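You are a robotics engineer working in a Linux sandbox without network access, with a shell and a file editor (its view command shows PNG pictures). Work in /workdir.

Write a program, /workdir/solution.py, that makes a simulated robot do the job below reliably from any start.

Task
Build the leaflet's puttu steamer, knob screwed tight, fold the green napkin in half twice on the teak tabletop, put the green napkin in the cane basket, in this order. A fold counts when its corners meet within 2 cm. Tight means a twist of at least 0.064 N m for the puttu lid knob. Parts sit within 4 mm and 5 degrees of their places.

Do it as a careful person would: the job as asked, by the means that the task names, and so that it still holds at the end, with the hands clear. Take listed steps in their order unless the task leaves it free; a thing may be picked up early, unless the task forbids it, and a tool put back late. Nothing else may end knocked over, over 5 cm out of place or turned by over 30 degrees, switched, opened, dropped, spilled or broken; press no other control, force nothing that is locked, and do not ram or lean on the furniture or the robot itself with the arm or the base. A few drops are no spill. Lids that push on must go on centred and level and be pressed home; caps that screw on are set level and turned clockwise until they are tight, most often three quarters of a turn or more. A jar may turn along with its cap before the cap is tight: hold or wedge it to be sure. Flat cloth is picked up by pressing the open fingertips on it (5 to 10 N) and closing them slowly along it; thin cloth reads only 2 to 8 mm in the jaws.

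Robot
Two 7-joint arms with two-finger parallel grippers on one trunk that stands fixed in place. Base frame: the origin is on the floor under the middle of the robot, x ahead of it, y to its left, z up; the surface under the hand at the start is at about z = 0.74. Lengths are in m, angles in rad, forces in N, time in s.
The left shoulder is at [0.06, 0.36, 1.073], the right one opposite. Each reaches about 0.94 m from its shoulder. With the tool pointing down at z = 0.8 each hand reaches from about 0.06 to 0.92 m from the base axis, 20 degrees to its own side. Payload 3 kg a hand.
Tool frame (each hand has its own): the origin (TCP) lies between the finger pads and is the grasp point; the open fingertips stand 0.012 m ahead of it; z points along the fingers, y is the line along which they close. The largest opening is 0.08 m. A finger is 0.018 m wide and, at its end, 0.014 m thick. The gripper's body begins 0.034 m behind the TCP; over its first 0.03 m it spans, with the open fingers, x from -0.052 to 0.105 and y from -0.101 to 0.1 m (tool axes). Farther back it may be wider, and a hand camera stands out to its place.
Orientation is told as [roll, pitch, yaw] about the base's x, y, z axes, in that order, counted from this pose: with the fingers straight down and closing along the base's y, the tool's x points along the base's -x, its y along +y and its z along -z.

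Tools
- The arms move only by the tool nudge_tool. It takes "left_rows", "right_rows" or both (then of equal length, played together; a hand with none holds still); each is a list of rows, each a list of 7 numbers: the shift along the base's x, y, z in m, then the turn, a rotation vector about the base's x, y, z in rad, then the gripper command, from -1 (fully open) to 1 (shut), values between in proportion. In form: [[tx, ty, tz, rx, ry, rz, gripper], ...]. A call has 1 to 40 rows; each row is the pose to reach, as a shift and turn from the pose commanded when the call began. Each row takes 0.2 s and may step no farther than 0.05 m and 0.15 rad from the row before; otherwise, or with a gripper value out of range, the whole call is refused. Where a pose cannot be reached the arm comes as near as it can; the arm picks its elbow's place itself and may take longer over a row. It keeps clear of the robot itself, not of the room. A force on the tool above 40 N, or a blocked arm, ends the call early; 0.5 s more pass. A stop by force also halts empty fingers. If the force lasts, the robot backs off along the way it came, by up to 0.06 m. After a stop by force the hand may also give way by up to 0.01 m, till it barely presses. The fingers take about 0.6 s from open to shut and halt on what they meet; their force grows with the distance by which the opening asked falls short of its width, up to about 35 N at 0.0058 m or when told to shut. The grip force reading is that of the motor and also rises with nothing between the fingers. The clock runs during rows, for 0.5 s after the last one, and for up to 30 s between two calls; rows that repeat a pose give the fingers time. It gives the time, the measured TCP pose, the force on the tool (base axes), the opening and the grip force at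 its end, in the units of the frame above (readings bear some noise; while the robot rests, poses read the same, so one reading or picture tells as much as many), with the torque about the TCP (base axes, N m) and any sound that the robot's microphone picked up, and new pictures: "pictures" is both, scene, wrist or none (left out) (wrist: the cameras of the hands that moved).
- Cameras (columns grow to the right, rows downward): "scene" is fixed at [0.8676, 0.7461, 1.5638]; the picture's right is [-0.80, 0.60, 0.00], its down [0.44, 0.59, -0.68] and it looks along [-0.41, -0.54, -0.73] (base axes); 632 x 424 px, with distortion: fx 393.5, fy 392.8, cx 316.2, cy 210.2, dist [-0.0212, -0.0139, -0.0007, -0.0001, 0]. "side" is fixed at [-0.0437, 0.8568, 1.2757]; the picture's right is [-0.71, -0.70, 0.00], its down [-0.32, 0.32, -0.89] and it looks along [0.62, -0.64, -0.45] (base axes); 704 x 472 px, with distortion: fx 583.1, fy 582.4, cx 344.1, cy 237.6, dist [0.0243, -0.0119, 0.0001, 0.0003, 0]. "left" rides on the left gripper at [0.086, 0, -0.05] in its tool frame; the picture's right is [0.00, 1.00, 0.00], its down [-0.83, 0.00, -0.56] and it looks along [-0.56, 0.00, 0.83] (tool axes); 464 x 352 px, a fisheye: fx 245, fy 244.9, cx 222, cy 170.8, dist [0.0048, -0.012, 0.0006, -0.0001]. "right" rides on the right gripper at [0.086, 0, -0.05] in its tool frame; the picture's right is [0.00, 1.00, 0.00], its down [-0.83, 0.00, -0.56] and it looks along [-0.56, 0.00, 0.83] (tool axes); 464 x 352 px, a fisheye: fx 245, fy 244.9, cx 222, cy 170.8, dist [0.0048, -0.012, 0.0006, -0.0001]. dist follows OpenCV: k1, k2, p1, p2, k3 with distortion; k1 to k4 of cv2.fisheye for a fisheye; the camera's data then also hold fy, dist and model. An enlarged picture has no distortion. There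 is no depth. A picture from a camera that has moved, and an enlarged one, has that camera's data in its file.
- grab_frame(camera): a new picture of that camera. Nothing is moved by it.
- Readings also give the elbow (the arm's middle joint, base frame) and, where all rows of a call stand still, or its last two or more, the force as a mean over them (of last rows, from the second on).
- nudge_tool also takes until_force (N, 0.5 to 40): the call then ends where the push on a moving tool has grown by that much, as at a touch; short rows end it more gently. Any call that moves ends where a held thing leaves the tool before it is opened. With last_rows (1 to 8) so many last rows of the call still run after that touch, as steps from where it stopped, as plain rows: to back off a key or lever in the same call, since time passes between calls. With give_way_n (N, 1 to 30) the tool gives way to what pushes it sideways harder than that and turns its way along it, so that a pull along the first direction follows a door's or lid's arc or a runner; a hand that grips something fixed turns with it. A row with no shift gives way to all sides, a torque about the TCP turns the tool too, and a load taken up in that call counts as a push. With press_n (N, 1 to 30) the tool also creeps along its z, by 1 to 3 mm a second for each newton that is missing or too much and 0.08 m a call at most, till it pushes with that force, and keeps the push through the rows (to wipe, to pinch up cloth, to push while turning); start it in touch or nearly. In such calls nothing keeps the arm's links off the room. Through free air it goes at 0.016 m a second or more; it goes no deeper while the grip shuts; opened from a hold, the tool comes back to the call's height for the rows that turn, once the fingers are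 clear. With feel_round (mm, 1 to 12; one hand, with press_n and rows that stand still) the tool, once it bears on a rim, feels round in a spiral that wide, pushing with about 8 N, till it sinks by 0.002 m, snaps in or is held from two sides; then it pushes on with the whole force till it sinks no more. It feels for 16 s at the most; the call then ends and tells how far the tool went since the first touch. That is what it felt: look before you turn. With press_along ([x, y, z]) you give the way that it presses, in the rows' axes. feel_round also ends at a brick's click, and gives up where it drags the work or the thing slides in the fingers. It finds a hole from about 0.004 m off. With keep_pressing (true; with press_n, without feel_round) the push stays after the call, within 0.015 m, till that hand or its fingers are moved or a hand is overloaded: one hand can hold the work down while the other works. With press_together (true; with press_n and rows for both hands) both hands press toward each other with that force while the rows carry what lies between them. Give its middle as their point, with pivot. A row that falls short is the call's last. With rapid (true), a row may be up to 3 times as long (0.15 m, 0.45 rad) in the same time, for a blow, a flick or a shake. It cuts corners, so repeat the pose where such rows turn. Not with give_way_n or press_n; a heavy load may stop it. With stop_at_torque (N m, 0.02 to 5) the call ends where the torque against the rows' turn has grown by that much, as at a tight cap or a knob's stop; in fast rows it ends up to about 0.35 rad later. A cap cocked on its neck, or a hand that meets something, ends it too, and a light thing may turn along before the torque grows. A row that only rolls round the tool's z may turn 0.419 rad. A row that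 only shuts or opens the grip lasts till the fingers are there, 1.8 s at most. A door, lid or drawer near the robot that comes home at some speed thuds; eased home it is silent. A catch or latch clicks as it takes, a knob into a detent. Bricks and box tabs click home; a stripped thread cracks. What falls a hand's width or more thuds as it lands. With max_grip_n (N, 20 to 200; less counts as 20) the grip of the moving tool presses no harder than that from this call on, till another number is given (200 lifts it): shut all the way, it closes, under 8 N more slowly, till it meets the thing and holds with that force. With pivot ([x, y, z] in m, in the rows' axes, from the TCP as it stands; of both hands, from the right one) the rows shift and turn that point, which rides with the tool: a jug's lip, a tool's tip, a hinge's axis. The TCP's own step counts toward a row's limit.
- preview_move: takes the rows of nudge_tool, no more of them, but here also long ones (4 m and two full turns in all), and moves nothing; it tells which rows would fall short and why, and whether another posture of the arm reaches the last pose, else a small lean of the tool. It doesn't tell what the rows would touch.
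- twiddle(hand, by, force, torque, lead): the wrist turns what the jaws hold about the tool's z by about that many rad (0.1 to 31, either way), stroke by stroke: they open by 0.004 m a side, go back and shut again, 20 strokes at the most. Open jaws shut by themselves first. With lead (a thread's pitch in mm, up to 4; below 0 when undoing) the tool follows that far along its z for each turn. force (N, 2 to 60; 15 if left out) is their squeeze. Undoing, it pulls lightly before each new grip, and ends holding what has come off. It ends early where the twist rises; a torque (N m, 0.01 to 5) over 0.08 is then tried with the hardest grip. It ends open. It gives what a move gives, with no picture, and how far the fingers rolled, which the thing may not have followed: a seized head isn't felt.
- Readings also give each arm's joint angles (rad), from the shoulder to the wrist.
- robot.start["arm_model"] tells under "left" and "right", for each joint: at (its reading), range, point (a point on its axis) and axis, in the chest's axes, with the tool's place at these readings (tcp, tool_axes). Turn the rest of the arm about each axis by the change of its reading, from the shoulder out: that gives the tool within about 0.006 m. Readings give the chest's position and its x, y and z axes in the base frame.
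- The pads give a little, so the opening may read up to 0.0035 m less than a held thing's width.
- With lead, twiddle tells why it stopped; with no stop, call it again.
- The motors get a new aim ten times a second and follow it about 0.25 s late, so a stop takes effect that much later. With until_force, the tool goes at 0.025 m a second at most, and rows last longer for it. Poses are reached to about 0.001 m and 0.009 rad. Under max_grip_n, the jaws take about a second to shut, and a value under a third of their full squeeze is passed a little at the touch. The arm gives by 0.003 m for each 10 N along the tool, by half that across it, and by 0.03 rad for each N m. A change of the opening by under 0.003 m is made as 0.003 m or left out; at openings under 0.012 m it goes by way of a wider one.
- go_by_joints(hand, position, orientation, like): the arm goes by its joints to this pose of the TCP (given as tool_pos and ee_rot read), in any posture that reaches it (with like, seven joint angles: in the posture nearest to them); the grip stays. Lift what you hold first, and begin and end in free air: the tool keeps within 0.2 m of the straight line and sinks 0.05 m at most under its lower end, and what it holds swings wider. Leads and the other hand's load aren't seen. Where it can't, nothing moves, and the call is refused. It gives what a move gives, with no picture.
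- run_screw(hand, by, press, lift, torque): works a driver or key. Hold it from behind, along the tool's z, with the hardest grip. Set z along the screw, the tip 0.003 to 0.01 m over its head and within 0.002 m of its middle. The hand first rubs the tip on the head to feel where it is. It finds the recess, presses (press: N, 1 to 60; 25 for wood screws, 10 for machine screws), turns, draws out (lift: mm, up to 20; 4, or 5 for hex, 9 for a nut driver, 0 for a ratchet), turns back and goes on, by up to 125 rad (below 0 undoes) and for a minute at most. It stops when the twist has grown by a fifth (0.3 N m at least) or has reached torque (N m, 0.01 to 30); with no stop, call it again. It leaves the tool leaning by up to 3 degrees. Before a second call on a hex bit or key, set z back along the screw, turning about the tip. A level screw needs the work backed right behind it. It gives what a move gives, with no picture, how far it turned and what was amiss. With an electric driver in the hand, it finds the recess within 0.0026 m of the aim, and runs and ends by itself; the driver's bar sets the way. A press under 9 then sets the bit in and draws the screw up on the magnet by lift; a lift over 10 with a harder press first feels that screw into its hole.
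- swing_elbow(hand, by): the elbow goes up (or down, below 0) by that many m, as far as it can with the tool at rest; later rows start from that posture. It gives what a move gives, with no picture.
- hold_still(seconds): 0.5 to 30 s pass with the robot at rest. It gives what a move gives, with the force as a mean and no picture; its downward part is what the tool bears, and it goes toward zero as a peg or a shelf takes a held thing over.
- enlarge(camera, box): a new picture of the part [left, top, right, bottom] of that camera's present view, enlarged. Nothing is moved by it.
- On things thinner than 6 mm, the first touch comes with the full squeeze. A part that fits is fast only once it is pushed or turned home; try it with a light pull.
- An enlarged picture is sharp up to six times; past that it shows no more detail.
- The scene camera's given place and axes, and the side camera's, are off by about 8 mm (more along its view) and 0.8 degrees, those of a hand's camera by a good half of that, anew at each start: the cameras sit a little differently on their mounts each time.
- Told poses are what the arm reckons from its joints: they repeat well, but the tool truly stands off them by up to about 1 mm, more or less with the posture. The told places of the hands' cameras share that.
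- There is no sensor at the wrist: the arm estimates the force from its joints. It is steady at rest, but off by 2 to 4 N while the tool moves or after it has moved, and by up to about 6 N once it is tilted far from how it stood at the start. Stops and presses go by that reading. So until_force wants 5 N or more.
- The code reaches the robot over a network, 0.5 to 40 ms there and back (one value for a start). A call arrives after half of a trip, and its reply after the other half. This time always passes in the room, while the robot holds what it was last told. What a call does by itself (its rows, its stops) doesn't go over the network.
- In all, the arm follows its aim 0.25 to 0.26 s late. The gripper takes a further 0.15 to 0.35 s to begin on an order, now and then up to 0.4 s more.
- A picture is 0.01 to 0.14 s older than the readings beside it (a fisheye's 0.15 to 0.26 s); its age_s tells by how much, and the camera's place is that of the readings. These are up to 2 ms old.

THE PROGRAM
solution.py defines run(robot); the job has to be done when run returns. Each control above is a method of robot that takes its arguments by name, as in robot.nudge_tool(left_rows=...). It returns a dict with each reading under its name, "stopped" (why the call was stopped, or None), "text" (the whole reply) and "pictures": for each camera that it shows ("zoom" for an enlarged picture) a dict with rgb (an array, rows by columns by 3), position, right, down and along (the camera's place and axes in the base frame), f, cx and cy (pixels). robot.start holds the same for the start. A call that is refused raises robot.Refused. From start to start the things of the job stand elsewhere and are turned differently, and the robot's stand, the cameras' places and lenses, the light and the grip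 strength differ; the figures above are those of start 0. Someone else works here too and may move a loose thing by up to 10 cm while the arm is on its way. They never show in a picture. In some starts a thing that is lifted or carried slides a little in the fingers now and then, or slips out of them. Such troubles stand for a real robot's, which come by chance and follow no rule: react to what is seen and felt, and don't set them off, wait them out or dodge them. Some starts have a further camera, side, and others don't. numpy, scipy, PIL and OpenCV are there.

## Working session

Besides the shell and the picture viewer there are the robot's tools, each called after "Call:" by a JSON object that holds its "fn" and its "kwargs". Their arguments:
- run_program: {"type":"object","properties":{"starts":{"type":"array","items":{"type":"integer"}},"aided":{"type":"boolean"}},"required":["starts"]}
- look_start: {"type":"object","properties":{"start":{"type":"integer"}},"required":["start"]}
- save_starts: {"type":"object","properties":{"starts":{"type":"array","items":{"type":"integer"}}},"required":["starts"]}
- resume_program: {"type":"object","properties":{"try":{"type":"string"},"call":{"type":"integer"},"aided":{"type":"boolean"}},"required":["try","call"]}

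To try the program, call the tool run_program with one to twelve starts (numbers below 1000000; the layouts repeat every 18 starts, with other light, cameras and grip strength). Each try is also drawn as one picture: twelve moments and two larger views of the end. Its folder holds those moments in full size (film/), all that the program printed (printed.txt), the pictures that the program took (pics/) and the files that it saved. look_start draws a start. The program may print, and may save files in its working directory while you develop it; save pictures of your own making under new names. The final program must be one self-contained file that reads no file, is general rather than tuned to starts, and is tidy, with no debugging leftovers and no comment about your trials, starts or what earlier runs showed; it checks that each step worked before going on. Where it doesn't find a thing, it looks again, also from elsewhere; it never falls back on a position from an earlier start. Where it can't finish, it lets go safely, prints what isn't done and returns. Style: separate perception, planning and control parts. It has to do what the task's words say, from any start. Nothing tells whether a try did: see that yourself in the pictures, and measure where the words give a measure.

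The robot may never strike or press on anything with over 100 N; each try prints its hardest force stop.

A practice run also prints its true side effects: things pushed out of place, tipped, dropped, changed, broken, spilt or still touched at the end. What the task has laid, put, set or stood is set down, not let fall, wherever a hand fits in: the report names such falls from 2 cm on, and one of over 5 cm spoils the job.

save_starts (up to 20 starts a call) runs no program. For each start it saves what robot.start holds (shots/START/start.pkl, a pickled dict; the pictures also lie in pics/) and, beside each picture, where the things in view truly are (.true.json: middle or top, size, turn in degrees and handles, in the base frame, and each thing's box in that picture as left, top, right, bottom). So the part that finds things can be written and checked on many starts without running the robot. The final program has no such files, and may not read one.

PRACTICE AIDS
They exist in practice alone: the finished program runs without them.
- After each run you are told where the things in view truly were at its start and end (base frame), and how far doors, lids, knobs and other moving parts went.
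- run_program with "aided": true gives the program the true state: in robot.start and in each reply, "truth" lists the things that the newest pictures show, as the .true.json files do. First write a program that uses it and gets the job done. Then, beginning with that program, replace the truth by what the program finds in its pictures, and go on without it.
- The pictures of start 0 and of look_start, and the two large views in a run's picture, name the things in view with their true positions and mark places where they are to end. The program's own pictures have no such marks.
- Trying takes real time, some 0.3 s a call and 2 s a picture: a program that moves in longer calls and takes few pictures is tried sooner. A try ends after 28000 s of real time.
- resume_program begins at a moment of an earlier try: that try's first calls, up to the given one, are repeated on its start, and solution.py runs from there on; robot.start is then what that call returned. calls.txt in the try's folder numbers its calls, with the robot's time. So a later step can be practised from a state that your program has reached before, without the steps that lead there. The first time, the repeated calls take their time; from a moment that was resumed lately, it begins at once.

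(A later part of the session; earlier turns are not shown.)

View /workdir/tmp/a.png

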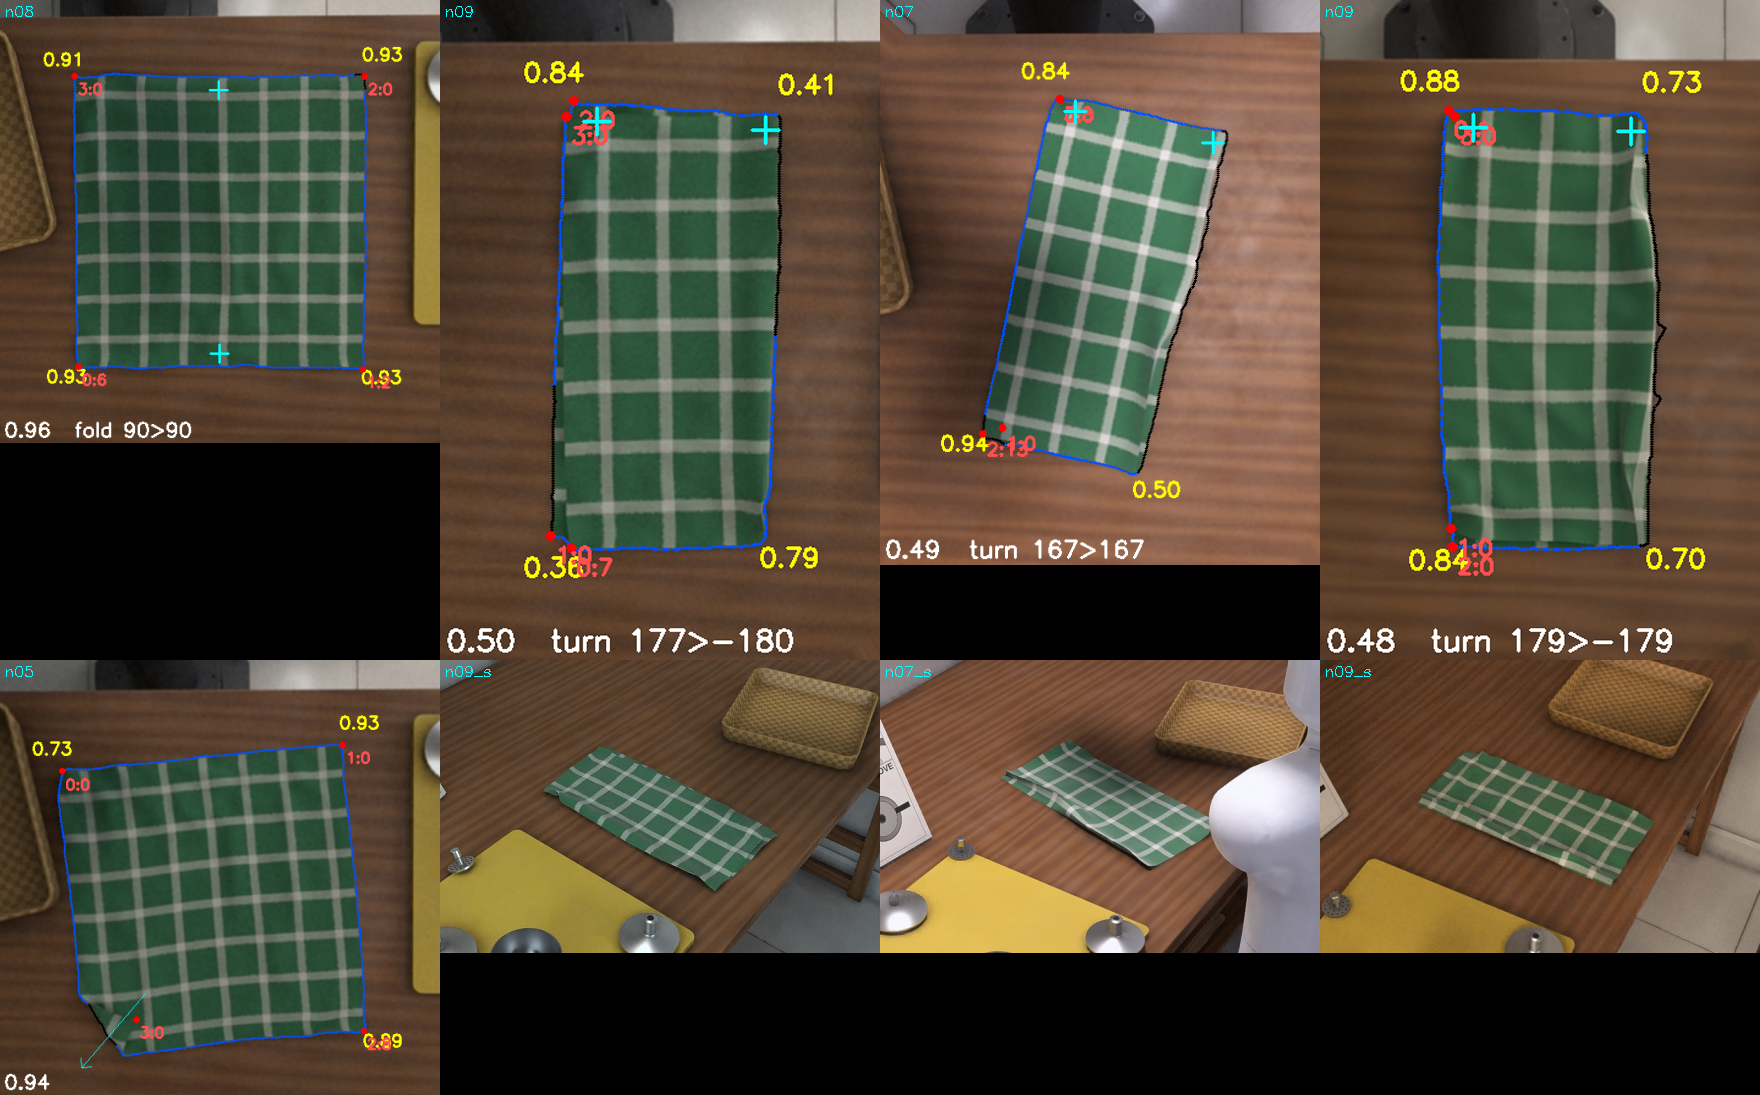

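```bash
cd /workdir; wc -l src/*.py; cat src/66_cloth.py
```

```text
   127 src/00_geometry.py
   122 src/10_camera.py
   146 src/20_shapes.py
    90 src/22_fit.py
   277 src/24_room.py
   186 src/30_napkin.py
    57 src/40_kinematics.py
   184 src/42_clearance.py
   192 src/44_grasps.py
   266 src/46_lays.py
   140 src/47_spreading.py
   144 src/48_folding.py
   119 src/60_rig.py
   145 src/62_pilot.py
   281 src/64_steamer.py
   245 src/66_cloth.py
  2721 total
# ---------------------------------------------------------------------------
# Control: the napkin
# ---------------------------------------------------------------------------

PINCH_FORCE, STROKING_FORCE, TAUT_FORCE = 8, 4, 5
LEAST_CLOTH, MOST_CLOTH = 0.0008, 0.006
CLOSING_DIP = 0.015
MOST_MOVES = 30


class Folder:
    """Spreads the napkin, folds it and puts it in the basket.

    It is spread by hanging it from pinches and laying it down again. The first fold is made by hanging it from
    the ends of a midline, the second by carrying one end over onto the other. `folds` holds a frame for each
    fold made, whose x the fold faces.
    """

    def __init__(self, pilot):
        self.pilot, self.rig, self.room = pilot, pilot.rig, pilot.room
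        self.folds, self.shunned = [], []
        self.last_held, self.lay_count, self.stroke_rounds = None, 0, 0

    def see(self, points):
        self.view = self.pilot.look(points, 0.07, (0.52, 0.46, 0.58), (1.5, 1.35, 1.2))
        napkin = Napkin(Plan(self.view, points.min(axis=0) - 0.09, points.max(axis=0) + 0.09, TABLE + 0.002), self.room.front)
        self.room.napkin = napkin.outline[::10]
        return napkin

    def look(self):
        """The napkin as it lies now, sought where it was last known to be and then over the whole table."""
        sightings = itertools.chain([self.room.napkin], map(rough_napkin, self.pilot.overviews()))
        for points in filter(len, sightings):
            with contextlib.suppress(StepFailed):
                for _ in range(2):
                    napkin = self.see(points)
                    if napkin.whole:
                        return napkin
                    points = self.room.napkin
        raise StepFailed("the napkin cannot be seen whole")

    def find_basket(self):
        room = self.room
        room.basket = find_basket(self.pilot.look(room.basket @ (BASKET.corners * (1.3, 1.3, 1)), 0.08, (0.52, 0.46, 0.58), (1.5, 1.35, 1.2, 1.05)))

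    def approach(self, picks, opening):
        """Bring the open hands just over their pinches; two hands come in from their own sides."""
        rig, space = self.rig, self.pilot.space()
        if len(picks) == 1:
            self.pilot.park(other(*picks))
        for hand, pick in picks.items():
            aside = (vec(0, 0.06 if hand == "left" else -0.06, 0) + 0.05 * level(pick.R[:, 0])) * (len(picks) - 1)
            options = [space.lifted(hand, pick.shifted(aside * share), height) for share in (1, 0.5, 0) for height in (0.9, 0.98, 0.85)]
            self.pilot.travel(hand, options[np.argmax(space.ease(hand, options, FULL_OPENING)[0].clip(None, 0.5))])
        rig.opening.update({hand: opening for hand in picks})
        rig.glide({hand: [pick.raised(0.06)] for hand, pick in picks.items()})

    def work_jaws(self, hands, openings, ahead, dip=0.0):
        """Take the fingers through the openings.

        The hands follow along ahead, so that the trailing fingers stay in place, and tip so as to dip the leading ones.
        """
        rig, steps = self.rig, {}
        for hand in hands:
            shares = (np.array(openings) - rig.opening[hand]) / (openings[-1] - rig.opening[hand])
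            change = np.r_[ahead * (openings[-1] - rig.opening[hand]) / 2, dip * np.cross(UP, ahead)]
            steps[hand] = [(rig.pose(hand).nudged(share * change), opening) for share, opening in zip(shares, openings)]
        rig.play(steps, go_on=True)

    def pinch(self, carry):
        """Press the fingertips on the cloth and close them."""
        rig, hang, picks = self.rig, carry.hang, carry.picks
        rig.glide({hand: [pick.raised(0.003)] for hand, pick in picks.items()}, within=0.0014, lever=0.16, speed=0.12)
        rig.bear_down(picks, PINCH_FORCE, 0.003)
        openings = np.linspace(hang.opening, 0.014, int(hang.opening / 0.009) + 3 * hang.pinned)[1:]
        self.work_jaws(picks, [*openings, 0.0, 0.0], hang.edge.R[:, 0] * hang.pinned, CLOSING_DIP)
        for _ in range(3):
            if max(map(rig.width, picks)) > MOST_CLOTH:
                rig.jaws(picks, 0.0, 0.0)
        if not self.holding(picks):
            raise StepFailed("a pinch came up empty")

    def holding(self, hands):
        return all(self.rig.width(hand) > LEAST_CLOTH for hand in hands)

    def draw_taut(self, carry):
        """Part the hands till the held edge pulls; gives the span at which it is straight but not strained."""
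        rig = self.rig
        tops = {hand: path[:1] for hand, path in carry.descent(carry.widest_span()).items()}
        pulled = rig.follow(tops, speed=0.02, until_force=TAUT_FORCE)["stopped"]
        return max(carry.hang.span, norm(rig.pose("left").p - rig.pose("right").p) - 0.015 * bool(pulled))

    def smooth_out(self, hands, ahead, press):
        """Open the fingers on the cloth: the trailing ones stay in place while the leading ones stroke it out ahead."""
        space, poses = self.pilot.space(), [self.rig.pose(hand) for hand in hands]
        widest = next((opening for opening in (0.044, 0.034) if has_way_ahead(space, poses, ahead, opening)), PARTING)
        if press:
            self.rig.bear_down(hands, STROKING_FORCE, 0.003)
        self.work_jaws(hands, [*np.arange(0.012, widest - 0.003, 0.008), widest, widest], ahead)

    def brush_out(self, hands, ahead):
        """Let go of an edge that is curled back over the cloth, and brush it out flat as far as there is room."""
        rig, space = self.rig, self.pilot.space()
        poses = [rig.pose(hand) for hand in hands]
        opening, way = next((choice for choice in ((BRUSH_OPENING, BRUSH), (PARTING, BRUSH), (PARTING, BRUSH / 2))
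                             if has_way_ahead(space, poses, ahead, *choice)), (PARTING, 0.0))
        slope = poses[0].R[:, 1] * np.sign(poses[0].R[:, 1] @ ahead)
        self.work_jaws(hands, [*np.arange(0.014, opening - 0.003, 0.008), opening, opening], slope)
        rig.follow({hand: [rig.pose(hand).shifted(ahead * way)] for hand in hands}, speed=0.04)

    def lift_off(self, hands):
        """Part the fingers, if they are still shut, and take them away."""
        rig = self.rig
        if min(rig.opening[hand] for hand in hands) < PARTING:
            rig.jaws(hands, 0.014, PARTING, PARTING)
        rig.follow({hand: [rig.pose(hand).raised(0.05)] for hand in hands}, speed=0.1)
        rig.opening.update({hand: FULL_OPENING for hand in hands})
        rig.follow({hand: [rig.pose(hand).shifted(0.04 * level(rig.pose(hand).R[:, 0]) + UP * 0.08)] for hand in hands})

    def miss(self, paths, stop):
        return max(norm(path[stop].p - self.rig.pose(hand).p) for hand, path in paths.items())

    def lower(self, carry, descent):
        """Follow the descent; where the hands cannot, they go back down the way that they came."""
        self.rig.follow(descent, speed=0.12, rest=1, go_on=True)
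        if self.miss(descent, -1) > 0.02:
            trail = {hand: [carry.picks[hand].raised(0.015), *hoist, *descent[hand]] for hand, hoist in carry.hoist.items()}
            nearest = min(range(len(next(iter(trail.values())))), key=lambda stop: self.miss(trail, stop))
            self.rig.follow({hand: path[max(0, nearest - 1)::-1] for hand, path in trail.items()}, speed=0.12, go_on=True)
            raise StepFailed("the hands could not follow their way")
        if not self.holding(descent):
            raise StepFailed("the napkin slipped out of the fingers")

    def peel(self, carry):
        """Raise a pinned edge a little; it is put down again unless the table is bare where it lay."""
        rig, hands = self.rig, list(carry.sides)
        rig.follow(carry.peel, speed=0.08, rest=1, go_on=True)
        covered = [cloth_share(self.pilot.glance(hand), spots) for hand, spots in carry.vacated.items() if len(spots) > 50]
        if not self.holding(hands) or max(covered, default=0) > 0.17:
            rig.follow(carry.hands([carry.held.raised(0.02), carry.held.raised(0.004)], carry.hang.span), speed=0.08, go_on=True)
            self.smooth_out(hands, carry.held.R[:, 0], press=False)
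            raise StepFailed("a layer stayed on the table")

    def carry_out(self, carry):
        """Take the napkin up and lay it down as planned; if that fails, it is set down and let go."""
        hang, hands, hoist = carry.hang, list(carry.sides), carry.hoist
        turning_over, ahead = isinstance(carry, Turnover), carry.lay.end.R[:, 0]
        self.approach(carry.picks, hang.opening)
        try:
            self.pinch(carry)
            if hang.pinned:
                self.peel(carry)
            self.rig.follow(hoist, speed=0.1 if hang.pinned else 0.16, rest=0 if turning_over else 4, go_on=True)
            if not turning_over:
                self.room.napkin = carry.lay.end @ hang.footprint
            is_up = self.holding(hands) and self.miss(hoist, -1) < 0.01
            self.lower(carry, carry.descent(self.draw_taut(carry) if hang.slack and is_up else hang.span))
            if turning_over or hang.flipped:
                self.brush_out(hands, -ahead if turning_over else ahead)
            else:
                self.smooth_out(hands, ahead, press=not hang.pinned)
        finally:
            self.lift_off(hands)

    def stroke(self, lines):
        """Push open what is turned over along these lines, with shut fingers that pass just over the cloth."""
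        rig, hand = self.rig, LOOKER
        for line in lines:
            stroke = plan_stroke(self.pilot.space(), line, hand)
            if stroke:
                hand, (first, last) = stroke
                self.approach({hand: first}, 0.0)
                rig.glide({hand: [first.raised(0.02)]}, within=0.001)
                rig.follow({hand: [first, last, last.raised(0.03)]}, speed=0.06)
                rig.opening[hand] = FULL_OPENING
                rig.follow({hand: [last.raised(0.1)]})

    def relay(self, carry):
        """Lay the napkin out anew; the next hang has to be another one than this."""
        if carry is None:
            self.shunned = []
            raise StepFailed("the hands have no room to take the napkin")
        self.shunned.append(carry.hang)
        self.lay_count, self.stroke_rounds = self.lay_count + 1, 0
        self.carry_out(carry)
        self.shunned, self.last_held = [replace(carry.hang, edge=carry.lay.end)], carry.lay.end

    def improve(self, napkin):
        """One move on a napkin that is not folded: spread it, open its corners or, once it is flat, fold it."""
        space, carry = self.pilot.space(), None
        if napkin.is_folded(0):
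            sheet = Sheet(napkin)
            lines = stroke_lines(sheet, every_corner=sheet.gaps.max() < 0.025)
            if lines and not self.stroke_rounds:
                self.stroke_rounds += 1
                self.stroke(lines)
                return
            carry = plan_first_fold(space, sheet, FLAT_ENOUGH + 0.001 * np.clip(self.lay_count - 4, 0, 8), self.last_held)
            if carry:
                self.carry_out(carry)
                self.folds, self.shunned = [carry.lay.end], []
                return
            carry = plan_smoothing(space, sheet, self.shunned)
        self.relay(carry or plan_spreading(space, napkin, self.shunned))

    def fold_again(self, napkin):
        carry = plan_second_fold(self.pilot.space(), napkin, self.folds[0], self.shunned)
        if carry is None:
            self.folds = []
            raise StepFailed("the hands have no room for the second fold")
        self.shunned.append(carry.hang)
        self.carry_out(carry)
        self.folds.append(carry.fold)

    def stow(self, napkin):
        carry = plan_stowing(self.pilot.space(), napkin, self.folds)
        if carry is None:
            self.folds = []
            raise StepFailed("the hands have no room to put the napkin in the basket")
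        self.carry_out(carry)
        self.folds = [carry.lay.end @ carry.hang.edge.inverse() @ fold for fold in self.folds]

    def advance(self):
        """Look at the napkin and make the next move; tells whether it lies folded in the basket."""
        napkin = self.look()
        while self.folds and not napkin.is_folded(len(self.folds)):
            print(f"Fold {len(self.folds)} is not neat and has to be made again.")
            self.folds.pop()
        if len(self.folds) == 2:
            self.find_basket()
            if self.room.in_basket(napkin.outline).all():
                return True
        (self.improve, self.fold_again, self.stow)[len(self.folds)](napkin)
        return False

    def fold_and_stow(self):
        for _ in range(MOST_MOVES):
            try:
                if self.advance():
                    return
            except StepFailed as trouble:
                print(f"Handling the napkin: {trouble}.")
        raise StepFailed("the napkin did not come to lie folded in the basket")
```

```bash
cd /workdir; cat src/46_lays.py src/47_spreading.py
```

```text
# ---------------------------------------------------------------------------
# Planning: hanging the napkin up and laying it down
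# ---------------------------------------------------------------------------

PINCH_OPENING, PARTING = 0.05, 0.024
TOUCH_HEIGHT = 0.0135
BRUSH, BRUSH_OPENING, RAKE = 0.04, 0.04, 0.25
NARROWEST_SPAN, WIDEST_SPAN = 0.122, 0.42


@dataclass(frozen=True, eq=False)
class Hang:
    """A way to hang the napkin from both ends of a line, or from one point where the span is 0.

    The edge is the level pose of the line's middle, with x toward the side that is to lead when the cloth is laid.
    Length, width and offset (along y) are those of the hanging cloth, which is taut somewhere between the span and
    the span plus the slack. The tools tip by the dip, so that a finger on the bare table bears as well as one on
    the cloth, tip further by the rake as they come down, and lean apart by their splays. Pinned, the trailing finger holds the layers in place while the
    leading one closes. Flipped, the cloth comes down on its other face.
    """
    edge: Pose
    span: float
    length: float
    width: float
    slack: float = 0.0
    offset: float = 0.0
    opening: float = PINCH_OPENING
    dip: float = 0.015
    rake: float = 0.0
    splays: tuple = None
    pinned: bool = False
    flipped: bool = False

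    def reversed(self):
        """The same hang with the other face leading."""
        return replace(self, edge=self.edge @ frame(np.zeros(3), np.pi), offset=-self.offset, dip=-self.dip, rake=-RAKE, flipped=True)

    @property
    def points(self):
        return self.edge @ np.outer((0.5, -0.5), (0, self.span, 0))

    @property
    def is_hem(self):
        return self.span > 0.2 and self.slack < 0.05

    def apart(self, other):
        return min(norm(self.points - other.points[::way]).max() for way in (1, -1))

    @property
    def footprint(self):
        x, y = np.meshgrid(np.linspace(-self.length, 0.02, 9), np.linspace(-0.5, 0.5, 9))
        return np.c_[x.ravel(), y.ravel() * self.width + self.offset, np.zeros(x.size)]


def along(edge, ahead, height=0.0):
    return edge @ frame(vec(ahead, 0, height), 0)


def hang_between(first, second, length, width, **details):
    """The hang whose leading side lies to the right of the way from the second point to the first."""
    edge = frame(at_height((first + second) / 2, TABLE), heading(first - second) - np.pi / 2)
    return Hang(edge, norm(level(first - second)), length, width, **details)


def fingertips(tool, opening):
    return tool @ np.array(list(itertools.product((-0.009, 0.012), (-opening / 2 - 0.016, opening / 2 + 0.016), (FINGERTIP,))))


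def pinching(room, hang, side):
    """The tool pose, camera outward, at one end (side 1 or -1) of the hang's line."""
    splay = hang.splays[side < 0] if hang.splays else np.interp(hang.span, (0.0, NARROWEST_SPAN, 0.15, 0.21), (0.0, 0.2, 0.2, 0.0))
    axes = turn(vec(0, hang.dip, 0)) @ pointing_down(-side * np.pi / 2, (0, -side * splay))
    tool = hang.edge @ Pose(vec(FINGERTIP * hang.dip, side * hang.span / 2, TOUCH_HEIGHT + 0.0075 * splay + 0.011 * abs(hang.dip)), axes)
    return tool.raised(room.floor(fingertips(tool, hang.opening)).max() - TABLE)


@dataclass(frozen=True, eq=False)
class Lay:
    """The frame where the held edge ends, and how far behind it the cloth hangs at first.

    A ploughing lay lets the lower hem hang down beyond the table's front edge and draws it over that edge,
    which opens corners that are turned under.
    """
    end: Pose
    run: float
    merit: float = 0.0
    plough: bool = False

    def edges(self, length):
        """The frames that the held edge passes as the cloth is drawn out and down."""
        if self.plough:
            stops = [(-self.run, length + 0.04), (-self.run, length - 0.05), (0.15 - self.run, length - 0.08), (-0.13, 0.14)]
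        else:
            stops = [(0.035 - self.run, length + 0.03), (0.14 - self.run, length - 0.04)]
        return [along(self.end, x, z - TOUCH_HEIGHT) for x, z in [*stops, (0, 0.035), (0, TOUCH_HEIGHT + 0.004)]]


@dataclass(frozen=True, eq=False)
class Carry:
    """A hang with its hands {hand: side}, its lay, and the turn from the one to the other."""
    space: Space
    hang: Hang
    sides: dict
    lay: Lay = None
    sweep: float = 0.0

    def hands(self, edges, span, rake=0.0):
        """The paths of the hands that hold the edge in these frames."""
        hangs = [replace(self.hang, edge=edge, span=span, dip=self.hang.dip + np.interp(edge.p[2] - TABLE, (0.03, 0.13), (rake, 0))) for edge in edges]
        return {hand: [self.space.relaxed(hand, pinching(self.space.room, hang, side)) for hang in hangs] for hand, side in self.sides.items()}

    @property
    def picks(self):
        return {hand: pinching(self.space.room, self.hang, side) for hand, side in self.sides.items()}

    @property
    def held(self):
        """The frame of the edge once the fingers have closed."""
        return along(self.hang.edge, -self.hang.pinned * self.hang.opening / 2)

    @property
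    def peel(self):
        """The paths that raise the pinched edge and leave the rest of the cloth where it is."""
        return self.hands([along(self.held, -0.004, 0.018), along(self.held, -0.022, 0.045)], self.hang.span)

    @property
    def vacated(self):
        """For each hand, points of the table that are bare once it has peeled a pinned edge off it."""
        x, y = (grid.ravel() for grid in np.meshgrid(np.linspace(0.004, 0.03, 14), np.linspace(-0.02, 0.02, 20)))
        spots = {hand: self.held @ np.c_[x, side * self.hang.span / 2 + y, 0 * x] for hand, side in self.sides.items()}
        return {hand: points[self.space.room.is_open_table(points, 0.005)] for hand, points in spots.items()}

    @property
    def hoist(self):
        """The paths from the pinches to where the cloth hangs ready to be laid."""
        hang, top = self.hang, self.lay.edges(self.hang.length)[0].p
        edge = along(self.held, -0.03 * hang.pinned)
        clear = at_height(edge.p, top[2] - 0.02)
        count = int(max(abs(self.sweep) / 0.3, norm(top - clear) / 0.15)) + 1
        edges = [edge.raised(0.03 + 0.03 * hang.pinned), Pose((edge.p + 2 * clear) / 3, edge.R)]
        edges += [frame(clear + share * (top - clear), heading(edge.R[:, 0]) + share * self.sweep) for share in np.linspace(0, 1, count + 1)]
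        return self.hands(edges, hang.span)

    def descent(self, span):
        return self.hands(self.lay.edges(self.hang.length), span, self.hang.rake)

    def widest_span(self):
        """The span up to which the hands can be parted and still lay the cloth."""
        spans = self.hang.span + self.hang.slack * np.linspace(1, 0, 5)
        return next((span for span in spans if self.space.path_ease(self.descent(span), 0.03) > 0), self.hang.span)


def has_way_ahead(space, poses, ahead, opening, beyond=0.0):
    """Whether the hands can open ahead, the trailing fingers staying in place, and go on beyond that without meeting anything."""
    ends = [pose.shifted(ahead * (opening / 2 + beyond)) for pose in poses]
    floors = [space.room.floor(fingertips(end, opening + 0.008)).max() - space.room.floor(fingertips(pose, 0.0)).max() for pose, end in zip(poses, ends)]
    return max(floors) <= 0 and space.hand_room(ends, opening).min() > 0.005


def table_lays(room, hang, drag, on_teak):
    """The lays after which the cloth lies free on the table."""
    lane = (room.basket.p[1] + room.board.p[1]) / 2
    x, y, angles = (grid.ravel() for grid in np.meshgrid(room.front + np.arange(0.1, 0.36, 0.015), lane + np.arange(-0.15, 0.35, 0.02),
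                                                         np.arange(48) * np.pi / 24))
    turns = turn(np.outer(angles, UP))
    ends = np.c_[x, y, np.full(len(x), TABLE)] + turns[:, :, 0] * hang.length / 2
    rim = hang.footprint[np.pad(np.zeros((7, 7), bool), 1, constant_values=True).ravel()]
    covered = ends[:, None] + rim @ turns.transpose(0, 2, 1)
    free = room.is_open_table(covered, 0.008).all(axis=1) & ~room.in_basket(covered, 0.008).any(axis=1)
    for pose in room.parts.values():
        free &= norm((covered - pose.p)[..., :2]).min(axis=1) > 0.09
    if on_teak:
        free &= ~room.on_board(covered, 0.012).any(axis=1)
    ends, turns, covered = ends[free], turns[free], covered[free]
    swept = covered - turns[:, None, :, 0] * (drag + 0.03)
    merits = -3 * room.on_board(covered, 0.02).mean(axis=1) - 3 * room.in_basket(swept, 0.01).mean(axis=1)
    merits -= 0.3 * room.in_basket(covered, 0.03).any(axis=1) + 0.3 * ~room.is_open_table(covered, 0.025).all(axis=1)
    merits -= 3 * (~room.is_open_table(swept) & (swept[..., 0] > room.front)).mean(axis=1)
    return [Lay(Pose(end, R), hang.length + drag + 0.07, merit) for end, R, merit in zip(ends, turns, merits)]


def ploughing(room, hang, lays, gain):
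    """Those of the lays that lead away from the table's front edge, begun beyond that edge."""
    ploughs = []
    for lay in lays:
        ahead = lay.end.R[0, 0]
        run = ((lay.end @ hang.footprint[8::9])[:, 0].max() - 0.02 * ahead - room.front + 0.025) / max(ahead, 0.01)
        if ahead > 0.95 and run < hang.length + 0.16:
            ploughs.append(replace(lay, run=run, merit=lay.merit + gain, plough=True))
    return ploughs


def thinned(lays, count):
    """So many of the lays, spread over all headings, the better ones first."""
    groups = {}
    for lay in sorted(lays, key=lambda lay: -lay.merit - 0.3 * np.sin(9973 * lay.end.p.sum())):
        groups.setdefault((round(heading(lay.end.R[:, 0]), 2), lay.plough), []).append(lay)
    return [lay for row in itertools.zip_longest(*groups.values()) for lay in row if lay][:count]


def hold_eases(space, hangs, sides):
    """For each hang, how easily the hands {hand: side} can be at the ends of its line."""
    eases, joints = [], {}
    for hand, side in sides.items():
        poses = [pinching(space.room, hang, side) for hang in hangs]
        ease, joints[hand] = (space.ease if len(sides) == 2 else space.lone_ease)(hand, poses, hangs[0].opening)
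        eases.append(ease)
    if len(sides) == 2:
        eases += [space.mutual_ease(joints), np.array([10 * (sides["left"] * hang.edge.R[1, 1] + 0.3) for hang in hangs])]
    return np.min(eases, axis=0)


def pick_eases(space, hangs, sides):
    """As hold_eases, but the fingertips of each hand have to bear on one surface."""
    tips = np.array([[fingertips(pinching(space.room, hang, side), hang.opening) for side in sides.values()] for hang in hangs])
    even = (np.ptp(space.room.floor(tips), axis=2) == 0) & space.room.is_open_table(tips.mean(axis=2), 0.012)
    return np.where(even.all(axis=1), hold_eases(space, hangs, sides), -1)


def hand_choices(hang):
    if hang.span:
        return [{"left": side, "right": -side} for side in (1, -1)]
    return [{hand: side} for hand in HANDS for side in (1, -1)]


def best_pick_eases(space, hangs):
    return np.max([pick_eases(space, hangs, sides) for sides in hand_choices(hangs[0])], axis=0)


def plan_carry(space, hang, lays, sequel=None):
    """The best way to carry the hang to one of the lays, or None; sequel rates lays by what is to follow them."""
    choices = [(sides, ease) for sides in hand_choices(hang) if (ease := pick_eases(space, [hang], sides)[0]) > 0]
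    lays = thinned(lays(), 260) if choices else []
    if not lays:
        return None
    merits = np.array([lay.merit for lay in lays]) + (sequel(lays) if sequel else 0)
    tops, ends = zip(*(lay.edges(hang.length)[::len(lay.edges(hang.length)) - 1] for lay in lays))
    laid_span, ranked = hang.span + hang.slack / 2, []
    for sides, pick_ease in choices:
        carry, eases = Carry(space, hang, sides), []
        for edges in (ends, tops):
            rated = {hand: space.ease(hand, path, 0.03) for hand, path in carry.hands(edges, laid_span, hang.rake).items()}
            joints = {hand: rows for hand, (_, rows) in rated.items()}
            eases += [ease for ease, _ in rated.values()] + ([space.mutual_ease(joints)] if hang.span else [])
        ease = np.min(eases, axis=0)
        hand, pick = next(iter(carry.picks.items()))
        arm = space.arms[hand]
        rough = arm.yaw(joints[hand]) - arm.yaw(arm.solve([pick])[0])
        for i in np.flatnonzero((ease > 0) & np.isfinite(merits)):
            sweep = rough[i] + wrap(heading(ends[i].R[:, 0]) - heading(hang.edge.R[:, 0]) - rough[i])
            ranked.append((merits[i] + 0.7 * ease[i] + pick_ease - 0.1 * abs(sweep), replace(carry, lay=lays[i], sweep=sweep)))
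    for _, carry in sorted(ranked, key=lambda entry: -entry[0])[:25]:
        hoist, descent = carry.hoist, carry.descent(hang.span)
        if space.path_ease({hand: hoist[hand] + descent[hand] for hand in carry.sides}, 0.0) > 0:
            return carry
    return None


def first_feasible(space, hangs, lays, sequel=None):
    for hang in hangs:
        carry = plan_carry(space, hang, functools.partial(lays, hang), sequel and functools.partial(sequel, hang))
        if carry:
            return carry
    return None


# ---------------------------------------------------------------------------
# Planning: spreading the napkin
# ---------------------------------------------------------------------------

HEM_INSET, OVERHANG = 0.013, 0.05
HEM_HANG_LENGTH = NAPKIN_SIDE - 0.025
FLAT_ENOUGH, WIDEST_FLAP, STROKE_HEIGHT = 0.011, 0.06, 0.0035


def outline_hangs(napkin):
    """Hangs from pairs of points near the outline, the most promising first.

    The best pair lies on one hem, far apart and clear of the corners, which keep a crease where they are pinched.
    """
    step = 8
    hem = napkin.hem
    near_hem = ndimage.uniform_filter1d(ndimage.maximum_filter1d(hem * 1.0, 11, mode="wrap"), 21, mode="wrap")[::step]
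    points = (napkin.outline + HEM_INSET * np.cross(UP, napkin.tangents))[::step]
    corners = np.array([tip.p for tip in napkin.tips if tip.may_be_corner] + [UP])
    to_corner = norm(points[:, None] - corners).min(axis=1)
    worth = 0.4 * near_hem - 30 * (OVERHANG - 0.008 - to_corner).clip(0)
    cloth = napkin.plan.grid[napkin.mask][::97]
    found = []
    for i, j in itertools.permutations(range(len(points)), 2):
        span, steps = norm(points[j] - points[i]), (j - i) * step % len(hem)
        if not NARROWEST_SPAN < span < WIDEST_SPAN - 0.05:
            continue
        behind = np.mean(np.cross(points[j] - points[i], cloth - points[i])[:, 2] > 0)
        straight = steps * OUTLINE_STEP < 1.15 * span
        along_hem = straight * np.take(hem, i * step + np.arange(steps), mode="wrap").mean()
        if behind > 0.3:
            width = min(span + 0.18, NAPKIN_SIDE) if along_hem > 0.5 else NAPKIN_SIDE
            overhangs = np.minimum(to_corner[[j, i]], 0.12)
            slack = 0.04 if along_hem > 0.5 else WIDEST_SPAN - span
            found.append((worth[i] + worth[j] + along_hem * np.interp(span, (0.11, 0.2), (0, 1)) + 3 * min(span, 0.26) + 0.6 * behind,
                          hang_between(points[j], points[i], HEM_HANG_LENGTH, width, slack=slack, offset=(overhangs[0] - overhangs[1]) / 2)))
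    return [hang for _, hang in sorted(found, key=lambda entry: -entry[0])]


def tip_hangs(napkin):
    """Hangs from one point that sticks out, the farthest first."""
    tips = sorted(napkin.tips, key=lambda tip: -norm(tip.p - napkin.middle))
    return [Hang(frame(at_height(tip.p + 0.03 * tip.inward, TABLE), heading(-tip.inward) + angle), 0.0, 0.42, 0.22)
            for angle in (0, np.pi / 2) for tip in tips]


def hem_hangs(sheet):
    """Hangs from the hems of a spread napkin whose faults lie underneath, the most promising first.

    A flipped lay brings the faults to the top, where they can be stroked out; any other can only open those that trail.
    """
    faults = sheet.gaps > FLAT_ENOUGH
    found = []
    for k, (start, end) in enumerate(HEMS[:, [0, -1]]):
        outward, onward = unit(start + end), unit(end - start)
        for overhangs in itertools.product(OVERHANG + vec(0, 0.02, 0.04), repeat=2):
            ends = np.array([end - overhangs[0] * onward, start + overhangs[1] * onward])
            on_flaps = (sheet.shortfall(ends + np.outer((0.012, -0.012), onward)) - 0.008).clip(0, 0.012).sum()
            ends -= np.outer(HEM_INSET + sheet.shortfall(ends), outward)
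            hang = hang_between(*sheet.place(ends), HEM_HANG_LENGTH, NAPKIN_SIDE, offset=(overhangs[0] - overhangs[1]) / 2)
            worth = -60 * on_flaps - 10 * sum(overhangs) - 0.3 * abs(hang.edge.R[1, 0])
            found += [(worth + faults[k - 2].sum() / max(faults.sum(), 1), hang), (worth + (0.9 if faults.any() else -0.3), hang.reversed())]
    return [hang for _, hang in sorted(found, key=lambda entry: -entry[0])]


def takeable(space, hangs, shunned, count):
    """So many of the hangs, unlike each other and the shunned ones, as the hands can pinch."""
    chosen = []
    for start in range(0, min(len(hangs), 900), 150):
        batch = hangs[start:start + 150]
        for hang, ease in zip(batch, best_pick_eases(space, batch)):
            is_new = all(hang.apart(known) > 0.035 or hang.flipped != known.flipped for known in chosen)
            if ease > 0.15 and is_new and all(hang.apart(known) > 0.06 for known in shunned):
                chosen.append(hang)
                if len(chosen) == count:
                    return chosen
    return chosen


def plan_relaying(space, hangs, plough_only=False):
    """The first of the hangs that can be laid out, with its trailing hem and a midline where they can be taken next."""
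    room = space.room

    def lays(hang):
        plain = table_lays(room, hang, 0.03, False)
        return plain * (not plough_only) + ploughing(room, hang, plain, 1.0 if hang.is_hem else 0.3)

    def sequel(hang, options):
        def ease(ahead, aside, angle, **details):
            lines = [replace(hang, edge=lay.end @ frame(vec(ahead, aside, 0), angle), **details) for lay in options]
            return best_pick_eases(space, lines).clip(0, 0.4) / 0.4

        merits = 2 * ease(0.025 - hang.length, hang.offset, np.pi, span=0.24)
        if hang.flipped:
            merits += sum(0.5 * ease(way, 0, 0, dip=hang.rake, opening=PARTING) for way in (0.035, 0.055))
        if hang.is_hem:
            across, lengthwise = (ease(-hang.length / 2, hang.offset, angle, span=NAPKIN_SIDE - 0.045) for angle in (0, np.pi / 2))
            merits += 2 * np.maximum(across, lengthwise) + lengthwise
        return merits

    return first_feasible(space, hangs, lays, sequel)


def plan_spreading(space, napkin, shunned):
    hangs = takeable(space, outline_hangs(napkin), shunned, 8) + takeable(space, tip_hangs(napkin), shunned, 6)
    return plan_relaying(space, hangs + [hang.reversed() for hang in hangs])


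def plan_smoothing(space, sheet, shunned):
    hangs = takeable(space, hem_hangs(sheet), shunned, 10)
    return plan_relaying(space, hangs, plough_only=True) or plan_relaying(space, hangs)


def stroke_lines(sheet, every_corner):
    """The lines (from, to) along which a finger can push open what is turned over at the napkin's rim."""
    lines = []
    for point in HEMS[:, :-1].reshape(-1, 2):
        outward = unit(np.trunc(point / (HALF - 0.001)))
        is_corner, lack = bool(outward.all()), sheet.lack(point)
        gap = norm(lack) * (lack @ outward > 0)
        if gap < WIDEST_FLAP and (gap > FLAT_ENOUGH + 0.002 * (not is_corner) or (is_corner and every_corner)):
            way = unit(lack * (gap > 0) + 0.008 * outward)
            lines.append(sheet.place(point - 0.005 * outward + np.outer((-0.03 - 2 * max(gap, 0.008), 0.016), way)))
    return lines


def plan_stroke(space, line, last_hand):
    """The hand and the two ends of its path for a stroke just over the cloth, or None."""
    ahead, ranked = unit(line[1] - line[0]), []
    height = space.room.floor(np.linspace(*line, 5)[:, None] + ring(0.018, 0, 8)).max() + STROKE_HEIGHT
    for hand, yaw, rake in itertools.product(HANDS, np.arange(8) * np.pi / 4, (0.0, RAKE)):
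        tool = Pose(np.zeros(3), turn(rake * np.cross(ahead, UP)) @ pointing_down(heading(ahead) + yaw))
        tips = tool @ np.array(list(itertools.product((-0.009, 0.009), (-0.014, 0.014), (FINGERTIP,))))
        poses = [tool.shifted(at_height(point, height - tips[:, 2].min())) for point in np.linspace(*line, 3)]
        ease = space.path_ease({hand: poses}, 0.0)
        if ease > 0.1:
            ranked.append((min(ease, 0.6) + 0.25 * (hand == last_hand) - 0.1 * abs(np.sin(2 * yaw)) - 0.2 * rake - 0.03 * tool.R[0, 0], hand, poses[::2]))
    return max(ranked, key=lambda entry: entry[0])[1:] if ranked else None
```

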